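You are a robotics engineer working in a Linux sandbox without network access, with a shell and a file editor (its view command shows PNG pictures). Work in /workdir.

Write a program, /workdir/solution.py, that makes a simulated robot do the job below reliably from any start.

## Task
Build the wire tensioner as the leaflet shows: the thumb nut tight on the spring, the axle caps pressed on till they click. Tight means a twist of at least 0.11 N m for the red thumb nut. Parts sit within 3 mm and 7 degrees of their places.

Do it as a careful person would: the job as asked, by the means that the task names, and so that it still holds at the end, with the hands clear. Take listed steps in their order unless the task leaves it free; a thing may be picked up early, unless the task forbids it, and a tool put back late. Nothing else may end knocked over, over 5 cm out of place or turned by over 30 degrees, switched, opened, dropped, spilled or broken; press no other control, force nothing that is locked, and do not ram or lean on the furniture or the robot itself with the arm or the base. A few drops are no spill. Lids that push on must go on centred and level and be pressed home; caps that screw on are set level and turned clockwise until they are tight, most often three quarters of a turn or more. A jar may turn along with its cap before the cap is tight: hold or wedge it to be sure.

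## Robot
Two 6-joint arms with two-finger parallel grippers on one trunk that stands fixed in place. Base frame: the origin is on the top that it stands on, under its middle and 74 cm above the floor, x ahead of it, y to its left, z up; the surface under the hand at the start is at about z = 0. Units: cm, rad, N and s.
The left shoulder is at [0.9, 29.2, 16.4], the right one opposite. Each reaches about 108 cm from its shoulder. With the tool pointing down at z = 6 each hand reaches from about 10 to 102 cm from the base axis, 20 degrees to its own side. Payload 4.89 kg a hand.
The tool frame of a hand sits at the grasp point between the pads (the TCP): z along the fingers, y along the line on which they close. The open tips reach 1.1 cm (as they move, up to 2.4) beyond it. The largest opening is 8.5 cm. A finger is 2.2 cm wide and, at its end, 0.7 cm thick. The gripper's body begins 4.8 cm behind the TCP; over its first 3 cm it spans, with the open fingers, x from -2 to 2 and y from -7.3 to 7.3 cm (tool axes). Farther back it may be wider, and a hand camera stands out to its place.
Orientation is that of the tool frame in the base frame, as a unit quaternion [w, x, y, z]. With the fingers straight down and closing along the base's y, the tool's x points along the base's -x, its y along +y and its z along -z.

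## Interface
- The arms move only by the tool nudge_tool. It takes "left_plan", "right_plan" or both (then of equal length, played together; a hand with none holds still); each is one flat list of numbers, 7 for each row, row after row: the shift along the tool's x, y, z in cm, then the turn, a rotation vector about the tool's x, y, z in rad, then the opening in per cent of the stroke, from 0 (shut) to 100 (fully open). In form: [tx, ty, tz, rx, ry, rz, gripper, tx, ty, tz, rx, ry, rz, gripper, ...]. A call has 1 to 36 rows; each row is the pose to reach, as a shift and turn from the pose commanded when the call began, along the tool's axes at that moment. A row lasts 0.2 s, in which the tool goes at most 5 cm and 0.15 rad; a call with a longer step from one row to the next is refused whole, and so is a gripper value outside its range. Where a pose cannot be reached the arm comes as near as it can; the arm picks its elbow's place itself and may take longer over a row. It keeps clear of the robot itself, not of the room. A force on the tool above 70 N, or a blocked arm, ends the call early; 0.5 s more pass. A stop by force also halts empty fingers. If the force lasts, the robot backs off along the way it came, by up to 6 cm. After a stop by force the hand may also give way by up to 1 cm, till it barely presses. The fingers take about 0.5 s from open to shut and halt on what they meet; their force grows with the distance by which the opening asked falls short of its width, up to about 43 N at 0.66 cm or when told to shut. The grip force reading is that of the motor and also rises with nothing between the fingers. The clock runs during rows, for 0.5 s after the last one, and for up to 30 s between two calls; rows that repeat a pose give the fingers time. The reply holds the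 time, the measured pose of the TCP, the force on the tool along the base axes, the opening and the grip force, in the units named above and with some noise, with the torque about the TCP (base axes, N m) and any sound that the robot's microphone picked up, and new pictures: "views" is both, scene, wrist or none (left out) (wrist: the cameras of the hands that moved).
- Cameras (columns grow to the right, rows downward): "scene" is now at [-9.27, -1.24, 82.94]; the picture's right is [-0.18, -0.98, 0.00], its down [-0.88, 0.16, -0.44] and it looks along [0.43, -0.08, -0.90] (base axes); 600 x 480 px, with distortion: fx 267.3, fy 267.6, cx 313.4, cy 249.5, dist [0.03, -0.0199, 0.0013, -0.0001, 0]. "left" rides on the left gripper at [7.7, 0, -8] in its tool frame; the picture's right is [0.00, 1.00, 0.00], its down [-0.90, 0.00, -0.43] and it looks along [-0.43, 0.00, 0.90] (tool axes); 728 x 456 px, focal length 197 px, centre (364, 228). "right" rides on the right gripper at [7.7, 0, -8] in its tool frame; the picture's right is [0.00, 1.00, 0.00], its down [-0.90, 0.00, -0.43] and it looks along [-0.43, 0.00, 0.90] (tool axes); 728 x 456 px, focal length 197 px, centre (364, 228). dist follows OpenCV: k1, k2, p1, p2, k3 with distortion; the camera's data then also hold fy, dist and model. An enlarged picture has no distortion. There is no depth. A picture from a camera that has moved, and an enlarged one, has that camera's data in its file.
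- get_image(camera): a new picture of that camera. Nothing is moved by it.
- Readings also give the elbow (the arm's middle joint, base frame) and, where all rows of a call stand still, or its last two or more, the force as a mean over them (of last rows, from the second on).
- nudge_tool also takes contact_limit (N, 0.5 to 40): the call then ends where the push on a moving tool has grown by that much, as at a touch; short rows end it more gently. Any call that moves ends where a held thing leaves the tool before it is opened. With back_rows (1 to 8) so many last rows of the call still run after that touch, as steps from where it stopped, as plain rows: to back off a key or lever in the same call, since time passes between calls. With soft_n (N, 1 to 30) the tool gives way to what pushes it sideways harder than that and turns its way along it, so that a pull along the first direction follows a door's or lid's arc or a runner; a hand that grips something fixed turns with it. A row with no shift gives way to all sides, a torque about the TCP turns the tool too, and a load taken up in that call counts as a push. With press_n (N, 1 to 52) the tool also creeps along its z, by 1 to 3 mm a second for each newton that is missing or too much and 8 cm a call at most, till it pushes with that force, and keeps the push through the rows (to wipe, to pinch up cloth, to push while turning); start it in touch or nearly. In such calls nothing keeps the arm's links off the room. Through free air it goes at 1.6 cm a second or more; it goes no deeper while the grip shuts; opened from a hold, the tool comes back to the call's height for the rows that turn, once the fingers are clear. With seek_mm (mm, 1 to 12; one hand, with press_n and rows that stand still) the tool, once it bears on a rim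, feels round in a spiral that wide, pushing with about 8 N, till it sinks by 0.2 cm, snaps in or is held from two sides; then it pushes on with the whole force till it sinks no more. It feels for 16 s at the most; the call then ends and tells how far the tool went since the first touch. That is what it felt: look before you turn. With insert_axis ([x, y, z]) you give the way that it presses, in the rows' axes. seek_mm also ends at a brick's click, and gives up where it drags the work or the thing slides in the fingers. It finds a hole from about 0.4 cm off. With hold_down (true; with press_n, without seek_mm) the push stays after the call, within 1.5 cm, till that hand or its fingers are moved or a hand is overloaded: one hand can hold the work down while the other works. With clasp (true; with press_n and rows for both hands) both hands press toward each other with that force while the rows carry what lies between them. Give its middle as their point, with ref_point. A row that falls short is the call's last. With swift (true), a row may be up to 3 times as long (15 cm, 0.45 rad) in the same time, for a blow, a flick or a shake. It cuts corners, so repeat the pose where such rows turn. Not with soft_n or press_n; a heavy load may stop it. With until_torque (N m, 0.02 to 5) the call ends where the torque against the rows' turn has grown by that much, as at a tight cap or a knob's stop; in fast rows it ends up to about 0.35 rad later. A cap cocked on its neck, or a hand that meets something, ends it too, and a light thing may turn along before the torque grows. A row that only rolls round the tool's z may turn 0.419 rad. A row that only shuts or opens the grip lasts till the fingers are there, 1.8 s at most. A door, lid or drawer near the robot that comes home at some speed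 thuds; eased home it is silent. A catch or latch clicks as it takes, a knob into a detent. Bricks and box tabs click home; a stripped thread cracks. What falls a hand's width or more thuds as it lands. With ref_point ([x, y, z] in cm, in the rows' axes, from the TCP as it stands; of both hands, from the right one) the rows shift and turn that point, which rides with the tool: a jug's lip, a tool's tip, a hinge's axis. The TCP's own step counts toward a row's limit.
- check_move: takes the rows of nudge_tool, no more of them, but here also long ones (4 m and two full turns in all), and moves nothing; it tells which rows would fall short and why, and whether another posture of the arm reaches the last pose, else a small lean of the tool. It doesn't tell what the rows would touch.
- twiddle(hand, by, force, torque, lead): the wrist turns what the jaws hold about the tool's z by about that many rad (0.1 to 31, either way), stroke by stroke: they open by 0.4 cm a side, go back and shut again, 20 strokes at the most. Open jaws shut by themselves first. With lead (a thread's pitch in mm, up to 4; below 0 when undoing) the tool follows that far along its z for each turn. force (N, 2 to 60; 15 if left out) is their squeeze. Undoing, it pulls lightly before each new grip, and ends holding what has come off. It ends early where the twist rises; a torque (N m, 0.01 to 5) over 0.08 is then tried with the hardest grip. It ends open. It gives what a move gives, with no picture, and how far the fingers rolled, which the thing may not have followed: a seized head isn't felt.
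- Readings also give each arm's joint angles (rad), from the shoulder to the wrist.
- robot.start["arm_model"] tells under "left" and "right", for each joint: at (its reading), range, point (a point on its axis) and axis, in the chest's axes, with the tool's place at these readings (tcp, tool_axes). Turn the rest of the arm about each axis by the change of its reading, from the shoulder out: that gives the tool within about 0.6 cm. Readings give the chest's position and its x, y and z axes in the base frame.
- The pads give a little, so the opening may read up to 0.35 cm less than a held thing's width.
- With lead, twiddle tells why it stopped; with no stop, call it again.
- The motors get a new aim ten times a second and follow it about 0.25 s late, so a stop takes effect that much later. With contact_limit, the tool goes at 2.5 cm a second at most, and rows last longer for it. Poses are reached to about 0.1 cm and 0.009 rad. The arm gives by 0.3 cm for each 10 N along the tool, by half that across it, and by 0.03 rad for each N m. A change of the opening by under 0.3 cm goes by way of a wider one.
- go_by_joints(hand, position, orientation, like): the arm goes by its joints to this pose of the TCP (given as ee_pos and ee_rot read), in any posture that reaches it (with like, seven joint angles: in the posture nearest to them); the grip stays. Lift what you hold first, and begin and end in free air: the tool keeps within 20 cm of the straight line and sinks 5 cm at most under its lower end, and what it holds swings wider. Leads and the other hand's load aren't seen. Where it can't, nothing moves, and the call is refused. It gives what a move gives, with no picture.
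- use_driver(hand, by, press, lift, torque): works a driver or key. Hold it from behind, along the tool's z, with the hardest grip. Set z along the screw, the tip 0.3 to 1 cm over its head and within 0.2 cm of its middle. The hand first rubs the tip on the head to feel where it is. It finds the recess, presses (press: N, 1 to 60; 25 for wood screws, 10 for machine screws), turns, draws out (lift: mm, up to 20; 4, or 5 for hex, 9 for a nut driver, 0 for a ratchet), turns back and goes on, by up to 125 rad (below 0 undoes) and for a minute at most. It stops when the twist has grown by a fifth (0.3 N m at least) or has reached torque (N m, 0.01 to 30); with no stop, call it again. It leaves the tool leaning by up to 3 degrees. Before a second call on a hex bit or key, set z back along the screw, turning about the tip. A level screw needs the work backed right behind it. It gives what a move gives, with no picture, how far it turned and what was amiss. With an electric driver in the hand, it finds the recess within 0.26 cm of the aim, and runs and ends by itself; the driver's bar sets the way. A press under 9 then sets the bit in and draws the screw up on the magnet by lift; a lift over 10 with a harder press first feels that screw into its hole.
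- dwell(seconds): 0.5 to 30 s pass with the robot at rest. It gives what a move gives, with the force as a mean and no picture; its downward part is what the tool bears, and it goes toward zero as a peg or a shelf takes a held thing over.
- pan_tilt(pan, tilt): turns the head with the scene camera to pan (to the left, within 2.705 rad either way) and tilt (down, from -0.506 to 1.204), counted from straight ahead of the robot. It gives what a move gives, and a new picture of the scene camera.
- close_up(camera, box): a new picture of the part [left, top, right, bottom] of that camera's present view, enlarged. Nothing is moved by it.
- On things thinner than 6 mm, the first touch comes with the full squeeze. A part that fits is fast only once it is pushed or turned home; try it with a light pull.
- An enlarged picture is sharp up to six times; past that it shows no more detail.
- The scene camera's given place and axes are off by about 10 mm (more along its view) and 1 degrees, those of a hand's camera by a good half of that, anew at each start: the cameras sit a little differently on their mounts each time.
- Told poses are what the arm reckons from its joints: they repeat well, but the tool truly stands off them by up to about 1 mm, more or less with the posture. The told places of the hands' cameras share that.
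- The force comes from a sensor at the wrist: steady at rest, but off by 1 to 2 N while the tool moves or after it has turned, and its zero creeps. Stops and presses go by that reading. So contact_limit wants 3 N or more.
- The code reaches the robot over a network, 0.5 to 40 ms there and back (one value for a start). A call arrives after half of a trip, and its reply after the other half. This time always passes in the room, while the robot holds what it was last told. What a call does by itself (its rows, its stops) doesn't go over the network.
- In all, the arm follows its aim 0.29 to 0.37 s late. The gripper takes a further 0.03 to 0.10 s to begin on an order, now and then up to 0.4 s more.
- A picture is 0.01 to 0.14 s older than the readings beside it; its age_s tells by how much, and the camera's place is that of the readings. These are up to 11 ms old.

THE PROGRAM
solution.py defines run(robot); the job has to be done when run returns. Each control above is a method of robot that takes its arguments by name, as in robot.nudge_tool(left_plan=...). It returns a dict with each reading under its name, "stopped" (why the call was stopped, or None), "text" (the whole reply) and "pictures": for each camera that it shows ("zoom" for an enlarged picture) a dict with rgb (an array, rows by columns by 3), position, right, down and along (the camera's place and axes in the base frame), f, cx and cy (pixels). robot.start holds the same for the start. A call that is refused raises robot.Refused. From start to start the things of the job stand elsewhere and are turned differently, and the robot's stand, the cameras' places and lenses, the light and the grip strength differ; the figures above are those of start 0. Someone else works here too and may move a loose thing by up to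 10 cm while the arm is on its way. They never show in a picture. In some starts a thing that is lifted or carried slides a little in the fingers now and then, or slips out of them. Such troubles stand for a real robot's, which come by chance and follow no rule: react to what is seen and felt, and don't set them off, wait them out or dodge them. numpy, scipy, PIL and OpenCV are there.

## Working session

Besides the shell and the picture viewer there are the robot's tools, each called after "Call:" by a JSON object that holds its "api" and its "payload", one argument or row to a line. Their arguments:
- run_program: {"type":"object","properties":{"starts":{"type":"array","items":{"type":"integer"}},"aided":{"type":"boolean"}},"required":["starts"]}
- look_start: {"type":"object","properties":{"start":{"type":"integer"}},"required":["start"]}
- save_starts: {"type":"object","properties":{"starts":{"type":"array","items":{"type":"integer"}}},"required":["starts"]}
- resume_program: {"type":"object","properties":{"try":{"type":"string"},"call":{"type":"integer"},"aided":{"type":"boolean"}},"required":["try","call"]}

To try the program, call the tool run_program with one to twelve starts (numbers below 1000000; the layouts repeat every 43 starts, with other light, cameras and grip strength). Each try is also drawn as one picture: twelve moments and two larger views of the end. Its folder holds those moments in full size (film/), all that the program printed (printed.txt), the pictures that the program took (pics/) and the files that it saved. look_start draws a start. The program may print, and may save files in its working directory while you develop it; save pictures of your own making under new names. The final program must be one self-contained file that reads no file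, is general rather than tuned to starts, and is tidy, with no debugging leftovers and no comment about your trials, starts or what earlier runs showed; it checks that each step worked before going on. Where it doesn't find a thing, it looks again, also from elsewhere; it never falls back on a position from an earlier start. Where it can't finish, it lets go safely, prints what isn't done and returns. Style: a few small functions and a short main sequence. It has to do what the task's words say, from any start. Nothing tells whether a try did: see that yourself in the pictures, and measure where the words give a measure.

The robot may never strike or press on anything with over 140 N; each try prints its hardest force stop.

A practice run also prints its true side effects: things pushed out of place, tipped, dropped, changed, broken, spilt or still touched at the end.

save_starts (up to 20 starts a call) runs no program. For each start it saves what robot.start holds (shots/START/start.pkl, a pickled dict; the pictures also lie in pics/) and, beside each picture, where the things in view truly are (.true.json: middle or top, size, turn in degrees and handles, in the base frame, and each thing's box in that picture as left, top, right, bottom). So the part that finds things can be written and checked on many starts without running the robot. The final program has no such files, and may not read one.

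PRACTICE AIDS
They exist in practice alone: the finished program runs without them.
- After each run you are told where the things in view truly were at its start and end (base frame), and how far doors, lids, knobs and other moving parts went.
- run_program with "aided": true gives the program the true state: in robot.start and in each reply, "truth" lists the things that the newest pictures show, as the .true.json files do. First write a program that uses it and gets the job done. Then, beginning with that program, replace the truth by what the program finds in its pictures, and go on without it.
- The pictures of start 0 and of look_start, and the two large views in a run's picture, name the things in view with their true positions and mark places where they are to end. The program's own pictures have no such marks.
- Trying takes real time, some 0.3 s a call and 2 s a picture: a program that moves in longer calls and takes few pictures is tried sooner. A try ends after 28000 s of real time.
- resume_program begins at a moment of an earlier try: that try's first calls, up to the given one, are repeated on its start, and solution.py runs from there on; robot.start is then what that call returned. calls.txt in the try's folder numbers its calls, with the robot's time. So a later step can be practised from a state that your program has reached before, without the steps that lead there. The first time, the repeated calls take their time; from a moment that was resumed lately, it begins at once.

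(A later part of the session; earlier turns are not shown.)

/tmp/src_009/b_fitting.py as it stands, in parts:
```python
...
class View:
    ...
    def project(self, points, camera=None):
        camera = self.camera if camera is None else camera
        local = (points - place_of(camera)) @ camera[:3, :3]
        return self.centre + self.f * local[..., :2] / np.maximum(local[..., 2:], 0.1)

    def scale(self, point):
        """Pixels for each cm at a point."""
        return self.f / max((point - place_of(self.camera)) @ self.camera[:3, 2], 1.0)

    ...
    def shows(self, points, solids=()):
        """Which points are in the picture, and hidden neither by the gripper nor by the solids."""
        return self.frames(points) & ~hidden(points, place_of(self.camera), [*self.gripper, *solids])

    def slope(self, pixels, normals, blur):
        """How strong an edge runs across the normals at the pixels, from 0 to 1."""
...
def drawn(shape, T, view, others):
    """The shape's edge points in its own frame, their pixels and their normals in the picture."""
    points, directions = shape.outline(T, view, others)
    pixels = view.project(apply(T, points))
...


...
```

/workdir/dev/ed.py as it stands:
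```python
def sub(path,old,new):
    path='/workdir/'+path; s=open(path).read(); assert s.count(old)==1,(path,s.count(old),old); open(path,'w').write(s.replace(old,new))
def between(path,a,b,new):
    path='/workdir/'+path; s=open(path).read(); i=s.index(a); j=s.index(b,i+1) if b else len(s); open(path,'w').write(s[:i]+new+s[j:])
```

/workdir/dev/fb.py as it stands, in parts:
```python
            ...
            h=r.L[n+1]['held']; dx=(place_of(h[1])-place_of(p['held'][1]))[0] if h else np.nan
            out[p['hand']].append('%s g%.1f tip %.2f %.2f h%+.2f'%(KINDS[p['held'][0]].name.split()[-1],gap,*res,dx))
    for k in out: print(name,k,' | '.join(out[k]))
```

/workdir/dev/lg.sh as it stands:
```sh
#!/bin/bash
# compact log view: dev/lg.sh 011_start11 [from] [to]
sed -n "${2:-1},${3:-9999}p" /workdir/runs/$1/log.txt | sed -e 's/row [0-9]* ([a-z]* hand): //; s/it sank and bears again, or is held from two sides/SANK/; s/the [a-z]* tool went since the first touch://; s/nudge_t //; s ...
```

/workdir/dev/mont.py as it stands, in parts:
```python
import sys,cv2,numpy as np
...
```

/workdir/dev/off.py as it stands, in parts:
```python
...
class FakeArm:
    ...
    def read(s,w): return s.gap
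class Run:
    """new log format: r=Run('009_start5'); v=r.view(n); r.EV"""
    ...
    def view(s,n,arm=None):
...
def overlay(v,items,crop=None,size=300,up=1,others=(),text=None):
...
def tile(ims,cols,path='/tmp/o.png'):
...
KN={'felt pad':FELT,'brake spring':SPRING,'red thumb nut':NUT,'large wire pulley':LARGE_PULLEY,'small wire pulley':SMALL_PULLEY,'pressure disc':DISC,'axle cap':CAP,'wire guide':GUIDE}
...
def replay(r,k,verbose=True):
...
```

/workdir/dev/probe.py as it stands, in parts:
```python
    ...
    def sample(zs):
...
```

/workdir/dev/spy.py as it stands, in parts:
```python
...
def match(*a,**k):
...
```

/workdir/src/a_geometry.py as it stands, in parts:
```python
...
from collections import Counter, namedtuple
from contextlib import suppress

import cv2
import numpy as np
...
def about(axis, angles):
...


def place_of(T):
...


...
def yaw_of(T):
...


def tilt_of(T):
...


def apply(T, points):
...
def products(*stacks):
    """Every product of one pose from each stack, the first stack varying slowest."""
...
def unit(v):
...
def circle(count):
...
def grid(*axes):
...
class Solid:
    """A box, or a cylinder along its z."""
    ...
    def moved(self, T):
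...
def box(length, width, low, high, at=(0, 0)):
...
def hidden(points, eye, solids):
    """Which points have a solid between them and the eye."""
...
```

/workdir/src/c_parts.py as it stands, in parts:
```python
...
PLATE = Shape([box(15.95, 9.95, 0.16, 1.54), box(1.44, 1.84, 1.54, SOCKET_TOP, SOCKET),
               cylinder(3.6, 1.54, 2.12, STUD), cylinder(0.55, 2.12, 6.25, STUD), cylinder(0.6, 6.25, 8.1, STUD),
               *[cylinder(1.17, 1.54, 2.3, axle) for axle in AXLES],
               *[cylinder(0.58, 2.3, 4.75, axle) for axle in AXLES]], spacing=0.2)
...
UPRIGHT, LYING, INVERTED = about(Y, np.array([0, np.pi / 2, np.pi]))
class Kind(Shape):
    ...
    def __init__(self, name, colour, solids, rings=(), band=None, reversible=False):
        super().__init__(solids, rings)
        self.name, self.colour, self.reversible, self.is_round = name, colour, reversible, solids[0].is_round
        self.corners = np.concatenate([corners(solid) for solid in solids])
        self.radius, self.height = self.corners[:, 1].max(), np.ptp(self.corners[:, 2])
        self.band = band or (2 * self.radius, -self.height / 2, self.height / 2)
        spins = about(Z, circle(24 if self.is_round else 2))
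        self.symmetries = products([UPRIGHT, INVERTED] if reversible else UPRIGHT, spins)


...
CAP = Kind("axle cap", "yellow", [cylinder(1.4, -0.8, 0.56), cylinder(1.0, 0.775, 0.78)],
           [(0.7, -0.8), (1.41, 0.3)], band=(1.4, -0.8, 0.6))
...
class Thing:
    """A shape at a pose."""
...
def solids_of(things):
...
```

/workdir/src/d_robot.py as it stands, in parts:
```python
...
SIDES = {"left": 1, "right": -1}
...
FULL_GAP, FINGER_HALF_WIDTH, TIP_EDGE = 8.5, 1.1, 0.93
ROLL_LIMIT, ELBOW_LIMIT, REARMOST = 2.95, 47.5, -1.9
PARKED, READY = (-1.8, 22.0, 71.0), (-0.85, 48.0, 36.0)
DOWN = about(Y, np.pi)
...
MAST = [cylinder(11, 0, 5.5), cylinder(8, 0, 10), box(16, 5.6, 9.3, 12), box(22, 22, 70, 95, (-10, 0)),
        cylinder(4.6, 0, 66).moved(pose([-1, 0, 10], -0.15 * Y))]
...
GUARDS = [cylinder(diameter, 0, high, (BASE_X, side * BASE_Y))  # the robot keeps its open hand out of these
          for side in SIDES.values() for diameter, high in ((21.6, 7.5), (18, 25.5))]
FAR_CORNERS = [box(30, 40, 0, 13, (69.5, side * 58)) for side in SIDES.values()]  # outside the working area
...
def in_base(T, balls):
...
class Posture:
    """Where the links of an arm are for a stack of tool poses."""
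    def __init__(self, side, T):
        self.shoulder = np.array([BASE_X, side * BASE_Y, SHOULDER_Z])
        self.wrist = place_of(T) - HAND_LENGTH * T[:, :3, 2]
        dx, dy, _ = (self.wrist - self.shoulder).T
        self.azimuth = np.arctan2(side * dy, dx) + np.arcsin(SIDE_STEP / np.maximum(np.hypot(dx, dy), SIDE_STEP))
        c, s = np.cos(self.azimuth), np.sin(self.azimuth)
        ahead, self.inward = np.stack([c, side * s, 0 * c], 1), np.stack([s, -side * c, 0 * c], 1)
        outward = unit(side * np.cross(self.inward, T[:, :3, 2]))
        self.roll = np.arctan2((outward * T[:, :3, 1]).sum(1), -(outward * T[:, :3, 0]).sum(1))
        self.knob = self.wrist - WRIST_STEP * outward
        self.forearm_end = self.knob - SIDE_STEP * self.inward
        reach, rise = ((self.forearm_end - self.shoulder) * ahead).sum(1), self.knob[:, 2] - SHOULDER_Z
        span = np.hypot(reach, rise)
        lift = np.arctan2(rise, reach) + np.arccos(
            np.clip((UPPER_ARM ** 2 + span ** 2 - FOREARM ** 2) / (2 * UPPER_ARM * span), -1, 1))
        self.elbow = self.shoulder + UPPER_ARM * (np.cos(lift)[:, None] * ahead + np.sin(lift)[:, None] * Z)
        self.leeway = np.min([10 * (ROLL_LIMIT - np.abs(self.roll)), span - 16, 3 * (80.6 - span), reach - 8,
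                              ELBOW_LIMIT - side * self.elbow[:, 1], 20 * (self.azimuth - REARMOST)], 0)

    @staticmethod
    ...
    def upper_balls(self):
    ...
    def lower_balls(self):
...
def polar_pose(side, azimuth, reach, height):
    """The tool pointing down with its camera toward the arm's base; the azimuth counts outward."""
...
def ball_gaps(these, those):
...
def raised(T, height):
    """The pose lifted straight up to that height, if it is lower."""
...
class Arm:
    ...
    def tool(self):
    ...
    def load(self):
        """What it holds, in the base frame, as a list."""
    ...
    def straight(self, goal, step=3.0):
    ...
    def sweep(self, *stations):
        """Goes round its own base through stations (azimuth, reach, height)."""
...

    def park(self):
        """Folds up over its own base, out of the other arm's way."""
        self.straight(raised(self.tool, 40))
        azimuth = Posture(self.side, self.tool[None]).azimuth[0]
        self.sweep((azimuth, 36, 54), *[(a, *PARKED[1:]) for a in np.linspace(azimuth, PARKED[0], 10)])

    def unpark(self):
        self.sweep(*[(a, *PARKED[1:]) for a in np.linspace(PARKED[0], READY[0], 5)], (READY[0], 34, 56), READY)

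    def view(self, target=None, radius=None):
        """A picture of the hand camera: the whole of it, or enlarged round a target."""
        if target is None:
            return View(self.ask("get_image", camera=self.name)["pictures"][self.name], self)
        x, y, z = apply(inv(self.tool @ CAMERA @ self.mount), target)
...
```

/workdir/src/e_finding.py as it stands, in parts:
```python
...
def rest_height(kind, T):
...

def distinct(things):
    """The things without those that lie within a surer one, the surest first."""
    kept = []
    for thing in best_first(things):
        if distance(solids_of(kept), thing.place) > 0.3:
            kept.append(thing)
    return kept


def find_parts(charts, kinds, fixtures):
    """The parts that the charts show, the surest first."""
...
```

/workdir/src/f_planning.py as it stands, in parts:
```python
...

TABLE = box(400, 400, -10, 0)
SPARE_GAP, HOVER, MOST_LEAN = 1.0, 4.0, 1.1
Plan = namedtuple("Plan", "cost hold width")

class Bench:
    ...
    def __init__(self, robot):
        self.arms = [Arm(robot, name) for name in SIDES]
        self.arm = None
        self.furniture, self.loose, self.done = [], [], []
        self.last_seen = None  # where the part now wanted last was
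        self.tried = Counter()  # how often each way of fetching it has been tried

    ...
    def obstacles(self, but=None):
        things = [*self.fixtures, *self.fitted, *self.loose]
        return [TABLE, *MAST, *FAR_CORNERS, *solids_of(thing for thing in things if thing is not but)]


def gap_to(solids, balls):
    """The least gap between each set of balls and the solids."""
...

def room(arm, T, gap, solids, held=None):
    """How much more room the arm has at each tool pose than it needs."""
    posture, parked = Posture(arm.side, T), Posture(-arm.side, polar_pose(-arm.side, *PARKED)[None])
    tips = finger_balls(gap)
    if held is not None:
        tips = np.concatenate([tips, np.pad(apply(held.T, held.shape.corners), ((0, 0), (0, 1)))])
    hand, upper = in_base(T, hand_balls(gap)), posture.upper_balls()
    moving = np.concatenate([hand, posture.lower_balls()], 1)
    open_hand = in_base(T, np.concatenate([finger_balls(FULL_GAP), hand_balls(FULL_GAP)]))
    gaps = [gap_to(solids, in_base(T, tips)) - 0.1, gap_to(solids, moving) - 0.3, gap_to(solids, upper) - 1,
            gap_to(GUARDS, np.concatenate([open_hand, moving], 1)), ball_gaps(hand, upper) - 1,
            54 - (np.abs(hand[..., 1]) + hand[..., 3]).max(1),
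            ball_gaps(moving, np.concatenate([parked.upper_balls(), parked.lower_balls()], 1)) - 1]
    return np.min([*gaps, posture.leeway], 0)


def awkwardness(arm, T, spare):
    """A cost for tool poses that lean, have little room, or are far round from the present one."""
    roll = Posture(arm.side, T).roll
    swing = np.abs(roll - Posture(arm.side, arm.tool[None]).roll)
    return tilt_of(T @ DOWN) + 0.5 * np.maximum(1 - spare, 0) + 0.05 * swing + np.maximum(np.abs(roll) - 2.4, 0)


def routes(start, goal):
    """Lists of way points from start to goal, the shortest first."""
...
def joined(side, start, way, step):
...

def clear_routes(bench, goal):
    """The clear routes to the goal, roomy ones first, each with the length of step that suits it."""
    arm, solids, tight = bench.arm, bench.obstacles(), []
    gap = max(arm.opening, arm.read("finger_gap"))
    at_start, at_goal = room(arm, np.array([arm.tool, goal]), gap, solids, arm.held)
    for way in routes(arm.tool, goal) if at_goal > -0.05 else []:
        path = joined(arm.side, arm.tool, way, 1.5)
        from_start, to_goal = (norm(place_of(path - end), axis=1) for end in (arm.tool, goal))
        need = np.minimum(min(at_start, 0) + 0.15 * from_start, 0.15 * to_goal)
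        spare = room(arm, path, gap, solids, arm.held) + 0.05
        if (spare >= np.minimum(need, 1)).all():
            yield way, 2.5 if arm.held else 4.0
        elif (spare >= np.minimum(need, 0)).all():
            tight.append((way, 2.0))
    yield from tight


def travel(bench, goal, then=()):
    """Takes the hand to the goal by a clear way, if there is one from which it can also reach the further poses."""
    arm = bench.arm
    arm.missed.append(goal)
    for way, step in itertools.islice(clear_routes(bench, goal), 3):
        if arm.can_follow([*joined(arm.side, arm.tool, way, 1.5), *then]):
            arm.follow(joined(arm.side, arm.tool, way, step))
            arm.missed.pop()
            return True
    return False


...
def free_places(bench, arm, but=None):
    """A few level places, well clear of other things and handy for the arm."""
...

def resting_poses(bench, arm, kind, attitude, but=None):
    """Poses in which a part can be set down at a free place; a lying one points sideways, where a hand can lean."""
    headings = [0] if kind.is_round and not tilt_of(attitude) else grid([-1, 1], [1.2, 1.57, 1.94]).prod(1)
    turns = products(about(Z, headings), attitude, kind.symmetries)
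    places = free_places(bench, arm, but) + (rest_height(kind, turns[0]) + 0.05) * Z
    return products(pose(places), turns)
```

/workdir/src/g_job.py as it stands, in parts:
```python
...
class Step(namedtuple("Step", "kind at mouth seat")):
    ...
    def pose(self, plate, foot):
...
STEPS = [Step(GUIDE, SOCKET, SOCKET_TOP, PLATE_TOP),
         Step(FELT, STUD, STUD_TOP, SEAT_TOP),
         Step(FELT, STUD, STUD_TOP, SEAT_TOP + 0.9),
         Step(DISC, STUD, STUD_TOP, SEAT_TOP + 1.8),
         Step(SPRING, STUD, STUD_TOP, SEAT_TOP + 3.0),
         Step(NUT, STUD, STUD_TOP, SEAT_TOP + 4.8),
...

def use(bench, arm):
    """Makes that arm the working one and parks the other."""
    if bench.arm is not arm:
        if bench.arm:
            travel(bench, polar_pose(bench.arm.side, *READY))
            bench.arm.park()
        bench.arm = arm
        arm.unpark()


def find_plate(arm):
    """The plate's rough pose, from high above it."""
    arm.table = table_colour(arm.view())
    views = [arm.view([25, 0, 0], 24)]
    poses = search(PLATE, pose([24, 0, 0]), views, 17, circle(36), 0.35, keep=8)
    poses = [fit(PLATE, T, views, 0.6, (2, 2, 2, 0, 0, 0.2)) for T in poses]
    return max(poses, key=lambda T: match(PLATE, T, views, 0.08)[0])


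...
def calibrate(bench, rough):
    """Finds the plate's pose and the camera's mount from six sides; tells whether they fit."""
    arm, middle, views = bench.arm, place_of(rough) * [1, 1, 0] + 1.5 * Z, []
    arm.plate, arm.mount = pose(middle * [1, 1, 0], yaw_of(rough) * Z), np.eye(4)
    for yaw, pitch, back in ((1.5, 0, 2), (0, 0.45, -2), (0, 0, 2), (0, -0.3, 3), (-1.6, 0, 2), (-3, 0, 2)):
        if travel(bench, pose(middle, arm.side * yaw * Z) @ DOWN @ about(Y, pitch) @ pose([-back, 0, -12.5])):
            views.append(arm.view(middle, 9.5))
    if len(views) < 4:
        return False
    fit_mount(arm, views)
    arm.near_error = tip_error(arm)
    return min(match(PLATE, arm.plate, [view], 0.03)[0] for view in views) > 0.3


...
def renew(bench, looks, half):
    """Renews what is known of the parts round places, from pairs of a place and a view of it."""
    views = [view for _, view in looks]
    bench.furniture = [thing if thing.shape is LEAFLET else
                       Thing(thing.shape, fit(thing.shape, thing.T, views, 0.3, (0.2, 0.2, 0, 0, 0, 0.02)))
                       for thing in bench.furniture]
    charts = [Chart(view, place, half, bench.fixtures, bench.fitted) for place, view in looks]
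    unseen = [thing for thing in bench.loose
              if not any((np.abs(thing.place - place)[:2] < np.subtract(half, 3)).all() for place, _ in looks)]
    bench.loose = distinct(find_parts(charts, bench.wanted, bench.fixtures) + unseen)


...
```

View /tmp/o.png

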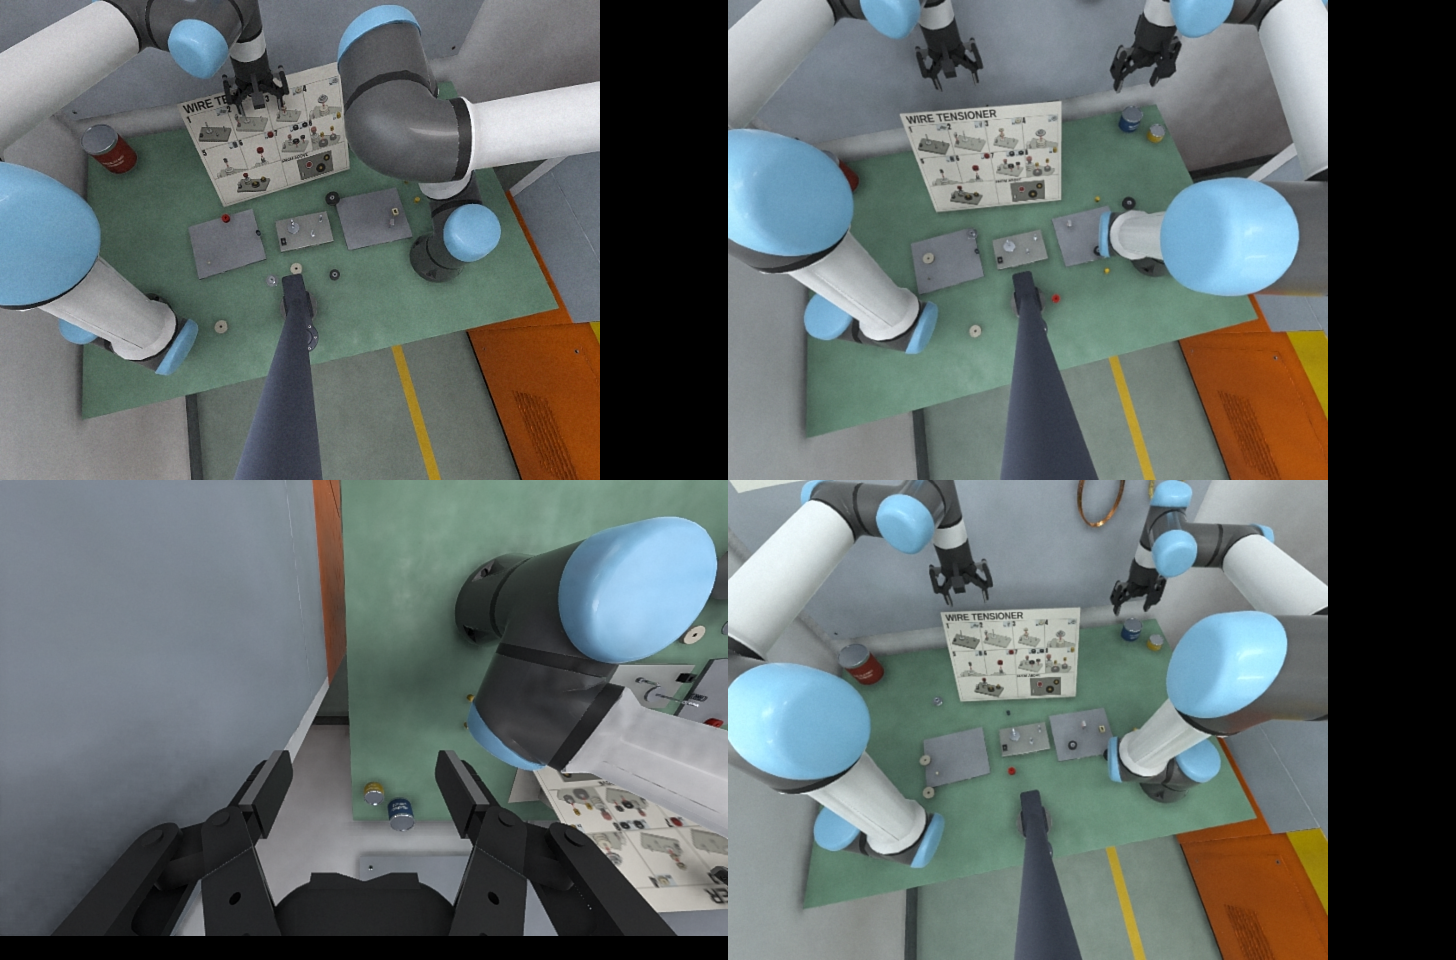

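```bash
cd /workdir && python3 dev/sm.py 015_start19; python3 dev/sm.py 015_start0;  python3 dev/sm.py 015_start2; python3 dev/sm.py 015_start4 | head -20
```

```text
## 015_start19 617 1016 END done 9 real 1327 pics 188
     >L >R
    96 guide 0.37 f0.05/0.49
    122 pad 0.58 
        !!136 fetch/pick_up : the fingers did not shut on the felt pad as they should
    138 pad f-0.2/0.33 f-0.2/0.33
    144 pad 0.68 fNone/0.24 fNone/0.25 
        !!175 make_fast : the felt pad does not sit in its place
    177 pad fNone/0.25 0.59 0.63 seek f-0.1/0.40
    215 disc 0.39 f-0.05/0.48
    240 spring 0.53 p15/l15 f-0.1/0.40
    265 nut 0.68 f0.55/0.67 f0.3/0.67 f0.05/0.68 f0.05/0.70
    306 pulley 0.66 f0.0/0.71
    331 pulley 0.55 f0.05/0.68
    358 cap >L 0.61 snap f0.1/0.58
    389 cap 0.53 ('left', 8) p91/l0 0.56 ('left', 8) p90/l0 0.55 ('left', 8) p90/l0 0.56 ('left', 8) p90/l0 0.56 ('right', 8) >R 0.58 ('right', 8) p135/l45 0.56 >L 
        !!523 fetch : the axle cap does not come into a fit grasp
    525 cap f0.05/0.34 f0.05/0.34 f0.1/0.35 
        !!538 make_fast : the fingers did not shut on the axle cap as they should
    540 cap f0.0/0.35 f0.0/0.35 f0.05/0.35 
        !!553 make_fast : the fingers did not shut on the axle cap as they should
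    555 cap f0.0/0.35 f0.05/0.34 f0.05/0.34 
        !!568 make_fast : the fingers did not shut on the axle cap as they should
    570 cap f0.05/0.34 f0.05/0.35 f0.05/0.34 
        !!583 make_fast : the fingers did not shut on the axle cap as they should
    585 cap f0.05/0.34 f0.05/0.34 f0.05/0.34 
        !!598 make_fast : the fingers did not shut on the axle cap as they should
    600 cap f0.05/0.34 f0.0/0.34 f0.0/0.35 
        !!613 make_fast : the fingers did not shut on the axle cap as they should
## 015_start0 432  780 END done 10 real 1098 pics 133
     >L >R
    96 guide 0.34 f-0.05/0.43
    123 pad 0.72 p15/l7 seek f0.0/0.50
    151 pad 0.68 seek f-0.05/0.43
    178 disc 0.45 >L 0.47 f-0.05/0.45
    216 spring 0.46 f-0.2/0.46
    241 nut 0.70 f0.6/0.71 f0.35/0.79 f0.05/0.74
    278 pulley survey 0.64 p15/l8 f0.0/0.69
    317 pulley 0.56 f0.0/0.68
    344 cap 0.56BAD(err [-0.05  0.03 -0.02] true tilt 0 t179) ('left', 8) p150/l29 0.53 p59/l29 f0.2/0.63 f0.15/0.65 snap f0.05/0.62
    404 cap 0.63 snap f0.05/0.62
## 015_start2 390  707 END done 10 real 1013 pics 120
     >L >R
    96 guide 0.34 held0.03/0.32 seek f-0.05/0.49
    124 pad 0.70 f-0.2/0.47
    151 pad 0.62 seek f-0.1/0.43
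    178 disc 0.47 f-0.1/0.51
    205 spring 0.51 f-0.2/0.53
    230 nut 0.72 f0.65/0.77 f0.25/0.68 f0.0/0.66 f0.05/0.72
    272 pulley 0.63 >L 0.63 f0.05/0.68
    311 pulley 0.60 p0/l23 f0.0/0.68
    336 cap 0.68 snap f0.1/0.60
    361 cap 0.60 snap f0.05/0.65
## 015_start4 225  244 END done 0 real 407 pics 42
     >L chk chk chk nr chk chk chk nr chk chk chk nr chk chk chk nr chk chk chk nr chk chk chk nr chk chk chk nr chk chk chk nr 
        !!64 survey : the left arm finds no way chk chk chk nr chk chk chk nr chk chk chk nr chk chk chk nr chk chk chk nr chk chk chk nr chk chk chk nr chk chk chk nr chk chk chk nr chk chk chk nr 
        !!133 survey : the left arm finds no way chk chk chk nr chk chk chk nr chk chk chk nr chk chk chk nr chk chk chk nr chk chk chk nr 
        !!199 use : the right arm did not get there: it fell short nr
```

```bash
cd /workdir && python3 - <<'E'
exec(open('dev/off.py').read())
ims=[]
for name in ('015_start0','015_start19','012_start7'):
    r=Run(name)
    for k,e in enumerate(r.EV):
        if e['stack'][-1]=='inspect' and e['bench']['done']>=8:
            for n in e['views']:
                v=r.view(n); c=min((t for t in v.truth if 'cap' in t['name']),key=lambda t:norm(np.array(t['centre'])-e['places'][0]))
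                ims.append(overlay(v,[],crop=(c['centre'],1.7),size=160,text='%s #%d t%d'%(name[-2:],k,c['tilt'])))
print(len(ims)); tile(ims,8)
E
```

```text
28
```

View /tmp/o.png

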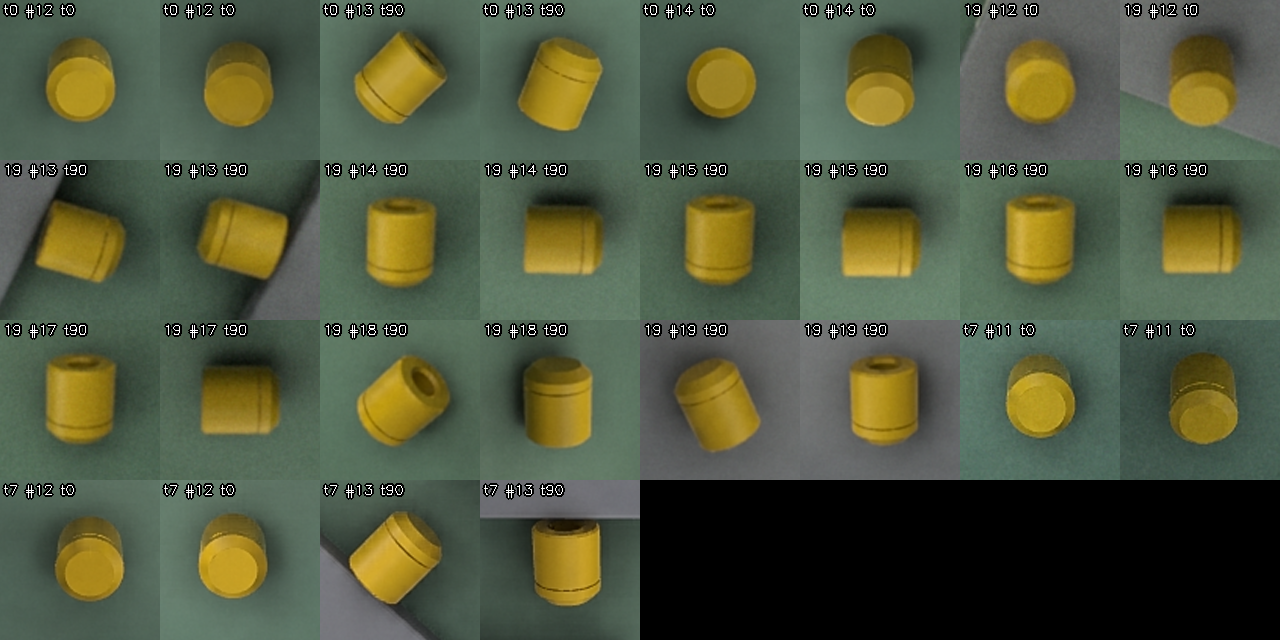

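```bash
cd /workdir && W=220 dev/lg.sh 015_start19 $(grep -n "===== axle" runs/015_start19/log.txt | sed -n 2p | cut -d: -f1) 9999 | head -50; python3 - <<'E'
exec(open('/workdir/dev/rb.py').read())
r=Run('015_start19')
for k in range(13,20):
    vs,charts,found,truth,fx=replay(r,k,False)
    f=[f for f in found if f.shape is CAP][0]; t=[t for t in truth if 'cap' in t['name'] and t['tilt']>5][0]
    print(k,f.place,f.T[:3,2],t)
E
```

```text
389 702 ===== axle cap real 981
396 712 renew #13 inspect 0.6s axle cap 0.53 [25.4 -32.6 0.7] tilt 90 err [-0.05 -0.07 0. ] tt 90
396 712 way ('left', 8) 1.5s
404 725 held 0.10 [0.07 0.01 0.03] [0. 0.02 -0. ] 0.60 pic 126
404 725 pick (([1.03, 0.01, 2.28]), 'pitch 91', 'lean 0', 'gap', 1.36)
407 728 held 0.04 [-0.02 0. 0.03] [-0. 0. -0.] 0.60 pic 127
408 731 touch [13.99, -27.02, 2.99]
417 741 renew #14 inspect 0.5s axle cap 0.56 [14.1 -26.1 0.7] tilt 89 err [-0. -0.06 0. ] tt 90
417 741 way ('left', 8) 1.1s
425 755 held 0.05 [0.03 -0. 0.03] [-0. 0.01 0. ] 0.54 pic 131
425 755 pick (([-0.03, -0. , 2.31]), 'pitch 90', 'lean 0', 'gap', 1.36)
428 756 held 0.03 [-0.01 0. 0.02] [0. 0. -0.] 0.54 pic 132
429 760 touch [14.01, -25.95, 3.0]
438 770 renew #15 inspect 0.5s axle cap 0.55 [14.2 -26. 0.7] tilt 90 err [-0.03 -0.01 0. ] tt 90
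438 770 way ('left', 8) 1.7s
446 784 held 0.06 [0.04 -0. 0.02] [0. 0.01 0. ] 0.52 pic 136
446 784 pick (([-0.06, -0. , 2.05]), 'pitch 90', 'lean 0', 'gap', 1.4)
449 785 held 0.01 [-0. -0. 0.01] [-0. 0. 0.] 0.52 pic 137
450 789 touch [14.04, -25.91, 2.73]
459 799 renew #16 inspect 0.4s axle cap 0.56 [14. -26. 0.7] tilt 90 err [-0.01 -0.02 0. ] tt 90
459 799 way ('left', 8) 1.6s
467 813 held 0.03 [-0.02 0. -0.01] [0. 0.01 -0. ] 0.55 pic 141
467 813 pick (([-0.13, 0. , 1.96]), 'pitch 90', 'lean 0', 'gap', 1.4)
470 814 held 0.01 [0. -0. -0.] [0. 0. -0.] 0.53 pic 142
471 818 touch [14.07, -25.86, 2.57]
480 828 renew #17 inspect 0.4s axle cap 0.56 [14.1 -26. 0.7] tilt 89 err [-0.01 0.01 0. ] tt 90
480 828 way ('right', 8) 7.6s
486 853 use right
494 873 renew #18 inspect 0.4s axle cap 0.58 [14.2 -26.1 0.7] tilt 89 err [0.05 -0.06 0. ] tt 90
494 873 way ('right', 8) 1.1s
502 886 held 0.06 [-0.06 -0. 0. ] [0. -0. -0.] 0.49 pic 148
502 886 pick (([-0.69, -0. , 2.39]), 'pitch 135', 'lean 45', 'gap', 1.36)
505 889 held 0.01 [-0.01 -0. -0. ] [0. -0.01 -0. ] 0.51 pic 149
506 893 touch [32.46, -16.84, 3.51]
516 907 renew #19 inspect 0.4s axle cap 0.56 [32.2 -18.1 1.5] tilt 89 err [0.08 -0.06 0. ] tt 90
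516 907 way ('left', 0) 4.3s
523 932 use left
523 932 !! TROUBLE in build/fetch : the axle cap does not come into a fit grasp
525 935 ===== axle cap real 1226
528 937 plate [-0.04 0. ] -0.004 0.56 pic 152
529 937 foot 0.05 0.34 pic 153
530 937 plate [0. -0.] 0.000 0.57 pic 154
531 937 foot 0.05 0.34 pic 155
534 938 plate [-0. 0.] 0.001 0.55 pic 156
535 938 foot 0.1 0.35 pic 157
538 945 !! TROUBLE in build/make_fast : the fingers did not shut on the axle cap as they should
540 949 ===== axle cap real 1244
543 950 plate [-0.01 0. ] -0.002 0.56 pic 158
544 950 foot 0.0 0.35 pic 159
545 950 plate [0. -0.] -0.000 0.56 pic 160
13 [ 25.447 -32.569   0.7  ] [ 0.117 -0.993 -0.   ] {'name': 'axle cap', 'centre': [25.5, -32.5, 0.7], 'size': [1.4, 1.4, 1.6], 'yaw': -174.0, 'tilt': 90, 'foot_top_z': [-0.3, 1.7]}
14 [ 14.098 -26.057   0.7  ] [-0.021 -1.     0.   ] {'name': 'axle cap', 'centre': [14.1, -26.0, 0.7], 'size': [1.4, 1.4, 1.6], 'yaw': 180.0, 'tilt': 90, 'foot_top_z': [-0.3, 1.7]}
15 [ 14.17  -26.008   0.7  ] [-0.009 -1.    -0.   ] {'name': 'axle cap', 'centre': [14.2, -26.0, 0.7], 'size': [1.4, 1.4, 1.6], 'yaw': -180.0, 'tilt': 90, 'foot_top_z': [-0.3, 1.7]}
16 [ 13.989 -26.015   0.7  ] [-0.025 -1.    -0.   ] {'name': 'axle cap', 'centre': [14.0, -26.0, 0.7], 'size': [1.4, 1.4, 1.6], 'yaw': -180.0, 'tilt': 90, 'foot_top_z': [-0.3, 1.7]}
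17 [ 14.09 -25.99   0.7 ] [-0.016 -1.     0.   ] {'name': 'axle cap', 'centre': [14.1, -26.0, 0.7], 'size': [1.4, 1.4, 1.6], 'yaw': -180.0, 'tilt': 90, 'foot_top_z': [-0.3, 1.7]}
18 [ 14.152 -26.064   0.7  ] [ 0.012 -1.     0.   ] {'name': 'axle cap', 'centre': [14.1, -26.0, 0.7], 'size': [1.4, 1.4, 1.6], 'yaw': -180.0, 'tilt': 90, 'foot_top_z': [-0.3, 1.7]}
19 [ 32.178 -18.055   1.5  ] [-0.35  -0.937  0.   ] {'name': 'axle cap', 'centre': [32.1, -18.0, 1.5], 'size': [1.4, 1.4, 1.6], 'yaw': 159.0, 'tilt': 90, 'foot_top_z': [0.6, 2.4]}
```

```bash
cd /workdir && cat > dev/op.py <<'E'
exec(open('/workdir/dev/off.py').read())
from collections import defaultdict
def present(v,step,plate):
    p=apply(plate,[*step.at,0])
    c=[t for t in v.truth or [] if KN.get(t['name']) is step.kind and norm(np.array(t['centre'][:2])-p[:2])<0.6 and t['centre'][2]>step.seat]
    return c[0]['centre'][2]-step.kind.height/2-step.seat if c else None
def gone(step,T,v,before):
    """mean edge strength at the edges that the part would hide"""
    tot,cnt=0,5
    sol=Thing(step.kind,T).solids
    fat=[Solid(s.T,s.half-0.12,s.is_round) for s in sol]
    for th in before:
        pts,px,nm=drawn(th.shape,th.T,v,solids_of(t for t in before if t is not th))
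        if not len(pts): continue
        h=hidden(apply(th.T,pts),place_of(v.camera),fat)
        if h.any(): tot+=v.slope(px[h],nm[h],0.06*v.scale(place_of(T))).sum()*th.shape.spacing/0.12; cnt+=h.sum()*th.shape.spacing/0.12
    return tot/cnt
def score(v,step,plate,k):
    before=[Thing(PLATE,plate)]+[Thing(s.kind,s.pose(plate,s.seat)) for s in STEPS[:k]]
    T,blocks=step.pose(plate,step.seat),solids_of(before)
    lifts=np.arange(-0.2,step.mouth-step.seat+0.2,0.05)
    sc=match(step.kind,T,[v],0.06,np.outer(lifts,Z),blocks); l=lifts[sc.argmax()]
    return l,sc.max(),gone(step,pose(l*Z)@T,v,before)
R=defaultdict(list)
for d in sorted(glob.glob('/workdir/runs/01[25]*')):
    name=d.split('/')[-1]
    if name=='015_start1': continue
    r=Run(name)
    for n,p in enumerate(r.L):
        if p['tag'].endswith('foot_height') and not p['held'] and p['truth']:
            if r.L[n-1]['tag'].endswith('foot_height') and not r.L[n-1]['tag'].endswith('track_plate') and False: continue
            v=r.view(n); plate=p['bench']['plate']; k=p['bench']['done']
            if v.scale(apply(plate,[*STEPS[k].at,4]))<35: continue
            ks=[k]+([k+1] if k+1<10 and STEPS[k+1].at==STEPS[k].at else [k+2] if k in(6,7) else [])
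            for j in ks:
                tr=present(v,STEPS[j],plate); l,s,g=score(v,STEPS[j],plate,j if j<k+2 else k+1)
                R[j,tr is not None].append((round(s,2),round(g,2),round(l-(tr or 0),2)))
for key in sorted(R): 
    a=np.array(R[key]); print(key,STEPS[key[0]].kind.name,len(a),'score %.2f..%.2f'%(a[:,0].min(),a[:,0].max()),'gone %.2f..%.2f'%(a[:,1].min(),a[:,1].max()),'diff %.2f..%.2f'%((a[:,0]-a[:,1]).min(),(a[:,0]-a[:,1]).max()),'lift err',a[:,2].min(),a[:,2].max())
E
python3 dev/op.py
```

```text
(0, True) wire guide 9 score 0.39..0.49 gone 0.08..0.34 diff 0.15..0.40 lift err -0.15 0.05
(1, False) felt pad 2 score 0.33..0.33 gone 0.41..0.42 diff -0.09..-0.08 lift err -0.2 -0.2
(1, True) felt pad 8 score 0.45..0.57 gone 0.06..0.16 diff 0.29..0.48 lift err -0.26 0.04
(2, False) felt pad 13 score 0.18..0.33 gone 0.15..0.47 diff -0.18..0.04 lift err -0.2 -0.0
(2, True) felt pad 9 score 0.36..0.46 gone 0.06..0.13 diff 0.24..0.37 lift err -0.21 -0.06
(3, False) pressure disc 12 score 0.17..0.28 gone 0.18..0.39 diff -0.17..0.09 lift err -0.2 0.25
(3, True) pressure disc 9 score 0.44..0.52 gone 0.08..0.26 diff 0.24..0.41 lift err -0.11 0.14
(4, False) spring 15 score 0.07..0.12 gone 0.29..0.46 diff -0.38..-0.22 lift err -0.2 2.6
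(4, True) spring 8 score 0.31..0.57 gone 0.15..0.33 diff 0.00..0.29 lift err -0.22 0.13
(5, False) thumb nut 14 score 0.07..0.20 gone 0.22..0.60 diff -0.50..-0.15 lift err -0.2 1.35
(5, True) thumb nut 31 score 0.66..0.79 gone 0.08..0.23 diff 0.45..0.70 lift err -0.08 0.13
(6, True) large pulley 8 score 0.63..0.71 gone 0.03..0.16 diff 0.54..0.66 lift err -0.05 0.05
(7, True) small pulley 8 score 0.65..0.69 gone 0.04..0.15 diff 0.51..0.62 lift err -0.1 0.05
(8, False) axle cap 8 score 0.21..0.29 gone 0.36..0.65 diff -0.39..-0.12 lift err -0.2 -0.1
(8, True) axle cap 10 score 0.58..0.67 gone 0.05..0.12 diff 0.52..0.58 lift err -0.01 0.14
(9, False) axle cap 26 score 0.24..0.37 gone 0.50..0.64 diff -0.40..-0.16 lift err -0.2 0.1
(9, True) axle cap 7 score 0.42..0.65 gone 0.06..0.17 diff 0.25..0.59 lift err -0.01 0.04
```

```bash
cd /workdir && cp -r src /tmp/src_015 && cd dev && python3 - <<'E'
from ed import *
# walls
sub('src/d_robot.py','ROLL_LIMIT, ELBOW_LIMIT, REARMOST = 2.95, 47.5, -1.9','ROLL_LIMIT, REARMOST = 2.95, -1.9')
sub('src/d_robot.py','''        self.leeway = np.min([10 * (ROLL_LIMIT - np.abs(self.roll)), span - 16, 3 * (80.6 - span), reach - 8,
                              ELBOW_LIMIT - side * self.elbow[:, 1], 20 * (self.azimuth - REARMOST)], 0)
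''','''        self.reach = ((place_of(T) - self.shoulder) * ahead).sum(1)
        self.leeway = np.min([10 * (ROLL_LIMIT - np.abs(self.roll)), span - 16, 3 * (80.6 - span), reach - 8,
                              20 * (self.azimuth - REARMOST)], 0)
''')
between('src/d_robot.py','    def park(self):','    def unpark(self):','''    def park(self):
        """Swings in over the table and folds up over its own base, out of the other arm's way."""
        if norm(place_of(self.tool - polar_pose(self.side, *PARKED))) < 2:
            return
        posture, height = Posture(self.side, self.tool[None]), self.tool[2, 3]
        azimuth, reach = posture.azimuth[0], posture.reach[0]
        if azimuth > 0.5:
            self.sweep(*[(a, reach, height) for a in np.linspace(azimuth, 0, 8)[1:]])
            azimuth = 0
        self.straight(raised(self.tool, 40))
        self.sweep((azimuth, 36, 54), *[(a, *PARKED[1:]) for a in np.linspace(azimuth, PARKED[0], 10)])

''')
sub('src/f_planning.py','''TABLE = box(400, 400, -10, 0)
''','''TABLE = box(400, 400, -10, 0)
WALLS = [box(400, 20, 0, 150, (0, y)) for y in (69.5, -76)]  # y counts from the table's middle
''')
sub('src/f_planning.py','''        self.arm = None
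        self.furniture, self.loose, self.done = [], [], []
''','''        self.arm = None
        self.walls, self.furniture, self.loose, self.done = [], [], [], []
        self.retrying = False
''')
sub('src/f_planning.py','return [TABLE, *MAST, *FAR_CORNERS, *solids_of','return [TABLE, *MAST, *FAR_CORNERS, *self.walls, *solids_of')
sub('src/f_planning.py','''def room(arm, T, gap, solids, held=None):
    """How much more room the arm has at each tool pose than it needs."""''','''def margins(arm, T, gap, solids, held=None):
    """For each limit that the arm must keep, by how much it keeps it at each tool pose."""''')
between('src/f_planning.py','    gaps = [gap_to(solids, in_base(T, tips))','def awkwardness','''    return np.array([gap_to(solids, in_base(T, tips)) - 0.1, gap_to(solids, moving) - 0.3, gap_to(solids, upper) - 1,
                     gap_to(GUARDS, np.concatenate([open_hand, moving], 1)), ball_gaps(hand, upper) - 1,
                     ball_gaps(moving, np.concatenate([parked.upper_balls(), parked.lower_balls()], 1)) - 1,
                     posture.leeway])


def room(arm, T, gap, solids, held=None):
    """How much more room the arm has at each tool pose than it needs."""
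    return margins(arm, T, gap, solids, held).min(0)


''')
between('src/f_planning.py','def clear_routes','def travel','''def way_out(T, margins_at):
    """Way points from a pose, step by step, toward where the arm has more room."""
    way = [T]
    for _ in range(6):
        options = pose(2.5 * unit(grid(*[[-1, 0, 1]] * 3))) @ way[-1]
        way.append(options[np.exp(-margins_at(options) / 1.5).sum(0).argmin()])
    return way


def clear_routes(bench, goal):
    """The clear routes to the goal, roomy ones first, each with the length of step that suits it."""
    arm, tight = bench.arm, []
    margins_at = partial(margins, arm, gap=max(arm.opening, arm.read("finger_gap")), solids=bench.obstacles(),
                         held=arm.held)
    at_start, at_goal = np.minimum(margins_at(np.array([arm.tool, goal])), 0).T
    if at_goal.min() < -0.05:
        return
    out, back = way_out(arm.tool, margins_at), way_out(goal, margins_at)
    for way in routes(arm.tool, goal) + [out + way + back[::-1] for way in routes(out[-1], back[-1])]:
        path = joined(arm.side, arm.tool, way, 1.5)
        from_start, to_goal = (norm(place_of(path - end), axis=1) for end in (arm.tool, goal))
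        need = np.minimum(at_start[:, None] + 0.15 * from_start, 0.15 * to_goal)
        spare = margins_at(path) + 0.05
        if (spare >= np.minimum(need, 1)).all():
            yield way, 2.5 if arm.held else 4.0
        elif (spare >= np.minimum(need, 0)).all():
            tight.append((way, 2.0))
    yield from tight


''')
sub('src/a_geometry.py','from contextlib import suppress\n','from contextlib import suppress\nfrom functools import partial\n')
between('src/f_planning.py','def resting_poses',None,'''def resting_poses(bench, arm, kind, attitude, but=None):
    """Poses in which a part can be set down at a free place; a lying one points where the hand has room to lean."""
    headings = [0] if kind.is_round and not tilt_of(attitude) else grid([-1, 1], [1.2, 1.57, 1.94]).prod(1)
    spots = products(pose(free_places(bench, arm, but) + (rest_height(kind, attitude) + 0.05) * Z), about(Z, headings))
    if abs(attitude[2, 2]) < 0.5:
        leans = [spots @ about(Y, 0.9) @ DOWN @ pose(-3 * Z, roll * Z) for roll in (0, np.pi)]
        spare = np.max([room(arm, tools, kind.band[0] + SPARE_GAP, bench.obstacles(but)) for tools in leans], 0)
        spots = spots[spare >= min(spare.max(), 0.1)]
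    return products(spots, attitude, kind.symmetries)
''')
sub('src/c_parts.py','''        spins = about(Z, circle(24 if self.is_round else 2))
        self.symmetries = products([UPRIGHT, INVERTED] if reversible else UPRIGHT, spins)
''','''        self.symmetries = about(Z, circle(24 if self.is_round else 2))
''')
E
cd ..; python3 - <<'E'
exec(open('/workdir/dev/rb.py').read())
import pickle
for n in range(20):
    s=pickle.load(open('shots/%d/start.pkl'%n,'rb')); out=[]
    for name in SIDES:
        T=pose(s[name+'_ee_pos']); T[:3,:3]=Rotation.from_quat(np.roll(s[name+'_ee_rot'],-1)).as_matrix(); p=Posture(SIDES[name],T[None])
        out+=[norm(p.elbow[0]-s[name+'_elbow']).round(1),p.azimuth.round(2),p.reach.round()]
    print(n,*out)
p=Posture(1,polar_pose(1,*PARKED)[None]); print(p.elbow,(p.upper_balls()[0,:,1]+p.upper_balls()[0,:,3]).max(),(p.lower_balls()[0,:,1]+p.lower_balls()[0,:,3]).max())
E
```

```text
0 0.7 [-0.38] [59.] 0.7 [0.23] [45.]
1 0.7 [-0.42] [60.] 0.7 [0.26] [33.]
2 0.7 [-0.11] [58.] 0.7 [0.09] [45.]
3 0.7 [-0.29] [59.] 0.7 [0.23] [60.]
4 0.7 [-0.58] [58.] 0.6 [1.74] [23.]
5 0.7 [-0.35] [57.] 0.7 [0.31] [38.]
6 0.7 [-0.24] [52.] 0.7 [0.01] [62.]
7 0.7 [-0.56] [57.] 0.7 [0.59] [34.]
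8 0.7 [0.12] [52.] 0.7 [-0.11] [54.]
9 0.7 [-0.17] [49.] 0.7 [-0.06] [50.]
10 0.7 [-0.11] [56.] 0.8 [0.15] [54.]
11 0.7 [-0.02] [55.] 0.7 [-0.16] [49.]
12 0.7 [-0.14] [48.] 0.7 [-0.14] [48.]
13 0.7 [-0.22] [51.] 0.7 [0.19] [47.]
14 0.7 [0.23] [45.] 0.7 [-0.43] [61.]
15 0.6 [-0.36] [58.] 0.6 [0.26] [51.]
16 0.7 [0.45] [44.] 0.7 [-0.34] [57.]
17 0.7 [0.14] [45.] 0.7 [-0.25] [53.]
18 0.7 [-0.29] [55.] 0.7 [0.21] [45.]
19 0.6 [-0.35] [68.] 0.7 [0.25] [45.]
[[ 6.591 44.532 58.82 ]] 53.57663966035643 49.73213159146906
```

```bash
cd /workdir/dev && python3 - <<'E'
from ed import *
sub('src/d_robot.py','''np.linspace(azimuth, 0, 8)[1:]])
            azimuth = 0
''','''np.linspace(azimuth, 0.3, 8)[1:]])
            azimuth = 0.3
''')
between('src/g_job.py','def use(bench, arm):','def find_plate','''def use(bench, arm):
    """Makes that arm the working one and parks the other."""
    if bench.arm is not arm:
        if bench.arm:
            travel(bench, polar_pose(bench.arm.side, *READY))
        for each in bench.arms:
            each.park()
        bench.arm = arm
        arm.unpark()


''')
sub('src/g_job.py','''    arm.plate, arm.mount = pose(middle * [1, 1, 0], yaw_of(rough) * Z), np.eye(4)
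''','''    arm.plate, arm.mount = pose(middle * [1, 1, 0], yaw_of(rough) * Z), np.eye(4)
    bench.walls = [wall.moved(pose(middle * Y)) for wall in WALLS]
''')
sub('src/g_job.py','''    bench.loose = distinct(find_parts(charts, bench.wanted, bench.fixtures) + unseen)
''','''    found = find_parts(charts, bench.wanted, bench.fixtures)
    bench.loose = distinct([right_way_up(thing, views, bench.loose) for thing in found] + unseen)
''')
sub('src/e_finding.py','''def distinct(things):''','''def cap_marks(T, views):
    """How clearly the views show a cap's dark groove and dark hole where the pose has them."""
    def darkness(view, mark, beside):
        points = [apply(T, np.outer(np.cos(circle(24)), r * X) + np.outer(np.sin(circle(24)), r * Y) + z * Z)
                  for r, z in (mark, beside)]
        shown = view.shows(points[0], Thing(CAP, T).solids)
        dark, light = sample(view.rgb, view.project(np.array(points))).sum(-1)
        return (1 - dark / (light + 1) - 0.05)[shown].sum()

    return sum(max(darkness(view, (0.71, z), (0.71, z - 0.2)) for z in np.linspace(0.2, 0.4, 7))
               + 0.3 * darkness(view, (0.15, -0.81), (0.52, -0.81)) for view in views)


def right_way_up(thing, views, earlier):
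    """The thing, turned over if need be: a cap by its marks, one with like ends by how it was known to be."""
    over = Thing(thing.shape, thing.T @ INVERTED, thing.score)
    if thing.shape is CAP:
        return max(thing, over, key=lambda cap: cap_marks(cap.T, views))
    same = [old for old in earlier if old.shape is thing.shape and norm(old.place - thing.place) < 3]
    return over if thing.shape.reversible and same and same[0].T[:3, 2] @ thing.T[:3, 2] < -0.5 else thing


def distinct(things):''')
E
cd ..; cat > dev/capd.py <<'E'
exec(open('/workdir/dev/off.py').read())
for d in sorted(glob.glob('/workdir/runs/01[25]*')):
    name=d.split('/')[-1]; r=Run(name)
    for k,e in enumerate(r.EV):
        if e['stack'][-1]=='inspect' and e['bench']['done']>=8:
            vs,charts,found,truth,fx=replay(r,k,False)
            for f in found:
                if f.shape is CAP:
                    a,b=cap_marks(f.T,vs),cap_marks(f.T@INVERTED,vs)
                    print(name,k,f.T[:3,2].round(1),'%.2f %.2f'%(a,b),'FLIP' if b>a else '',[ '%.2f'%(cap_marks(f.T,[v])-cap_marks(f.T@INVERTED,[v])) for v in vs])
E
python3 dev/capd.py
```

```text
012_start11 11 [-0.  0.  1.] -1.91 -2.68  ['0.28', '0.49']
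012_start11 12 [-0.  0.  1.] -1.79 -2.46  ['0.21', '0.46']
012_start7 11 [0. 0. 1.] -1.00 -3.06  ['2.02', '0.04']
012_start7 12 [0. 0. 1.] -1.71 -3.53  ['0.89', '0.93']
012_start7 13 [-0.  1. -0.] 9.07 -1.13  ['3.08', '7.12']
015_start0 12 [ 0.  0. -1.] -2.06 -1.80 FLIP ['-0.23', '-0.03']
015_start0 12 [0. 0. 1.] -2.23 -3.33  ['1.53', '-0.43']
015_start0 13 [-0.4 -0.9  0. ] 2.95 -0.89  ['2.54', '1.30']
015_start0 14 [0. 0. 1.] -1.14 -2.93  ['2.10', '-0.31']
015_start14 10 [0. 0. 1.] -1.66 -2.27  ['-0.51', '1.12']
015_start14 11 [-0. -0.  1.] -1.15 -2.72  ['0.81', '0.76']
015_start15 13 [-0. -0.  1.] -1.34 -3.96  ['1.02', '1.60']
015_start15 13 [-0. -0.  1.] -0.93 -2.53  ['1.07', '0.52']
015_start15 14 [-0.  0.  1.] -1.49 -2.88  ['0.60', '0.79']
015_start18 11 [0. 0. 1.] -0.69 -3.03  ['0.98', '1.35']
015_start18 12 [0. 0. 1.] -1.35 -2.56  ['-0.01', '1.22']
015_start19 12 [0. 0. 1.] -2.25 -2.09 FLIP ['0.11', '-0.28']
015_start19 12 [ 0.1 -1.   0. ] 8.42 -0.73  ['3.96', '5.18']
015_start19 13 [ 0.1 -1.  -0. ] 2.55 -0.40  ['1.24', '1.71']
015_start19 14 [-0. -1.  0.] 2.41 -0.68  ['2.19', '0.90']
015_start19 15 [-0. -1. -0.] 0.57 -0.86  ['2.42', '-0.98']
015_start19 16 [-0. -1. -0.] 3.61 -0.77  ['3.00', '1.37']
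015_start19 17 [-0. -1.  0.] 1.97 -1.01  ['2.44', '0.54']
015_start19 18 [ 0. -1.  0.] 4.48 -0.35  ['3.75', '1.09']
015_start19 19 [-0.4 -0.9  0. ] 3.87 -1.87  ['1.99', '3.75']
015_start2 11 [0. 0. 1.] -1.12 -2.94  ['1.44', '0.37']
015_start2 11 [0. 0. 1.] -1.69 -2.34  ['0.12', '0.53']
015_start2 12 [0. 0. 1.] -1.91 -2.50  ['0.33', '0.26']
```

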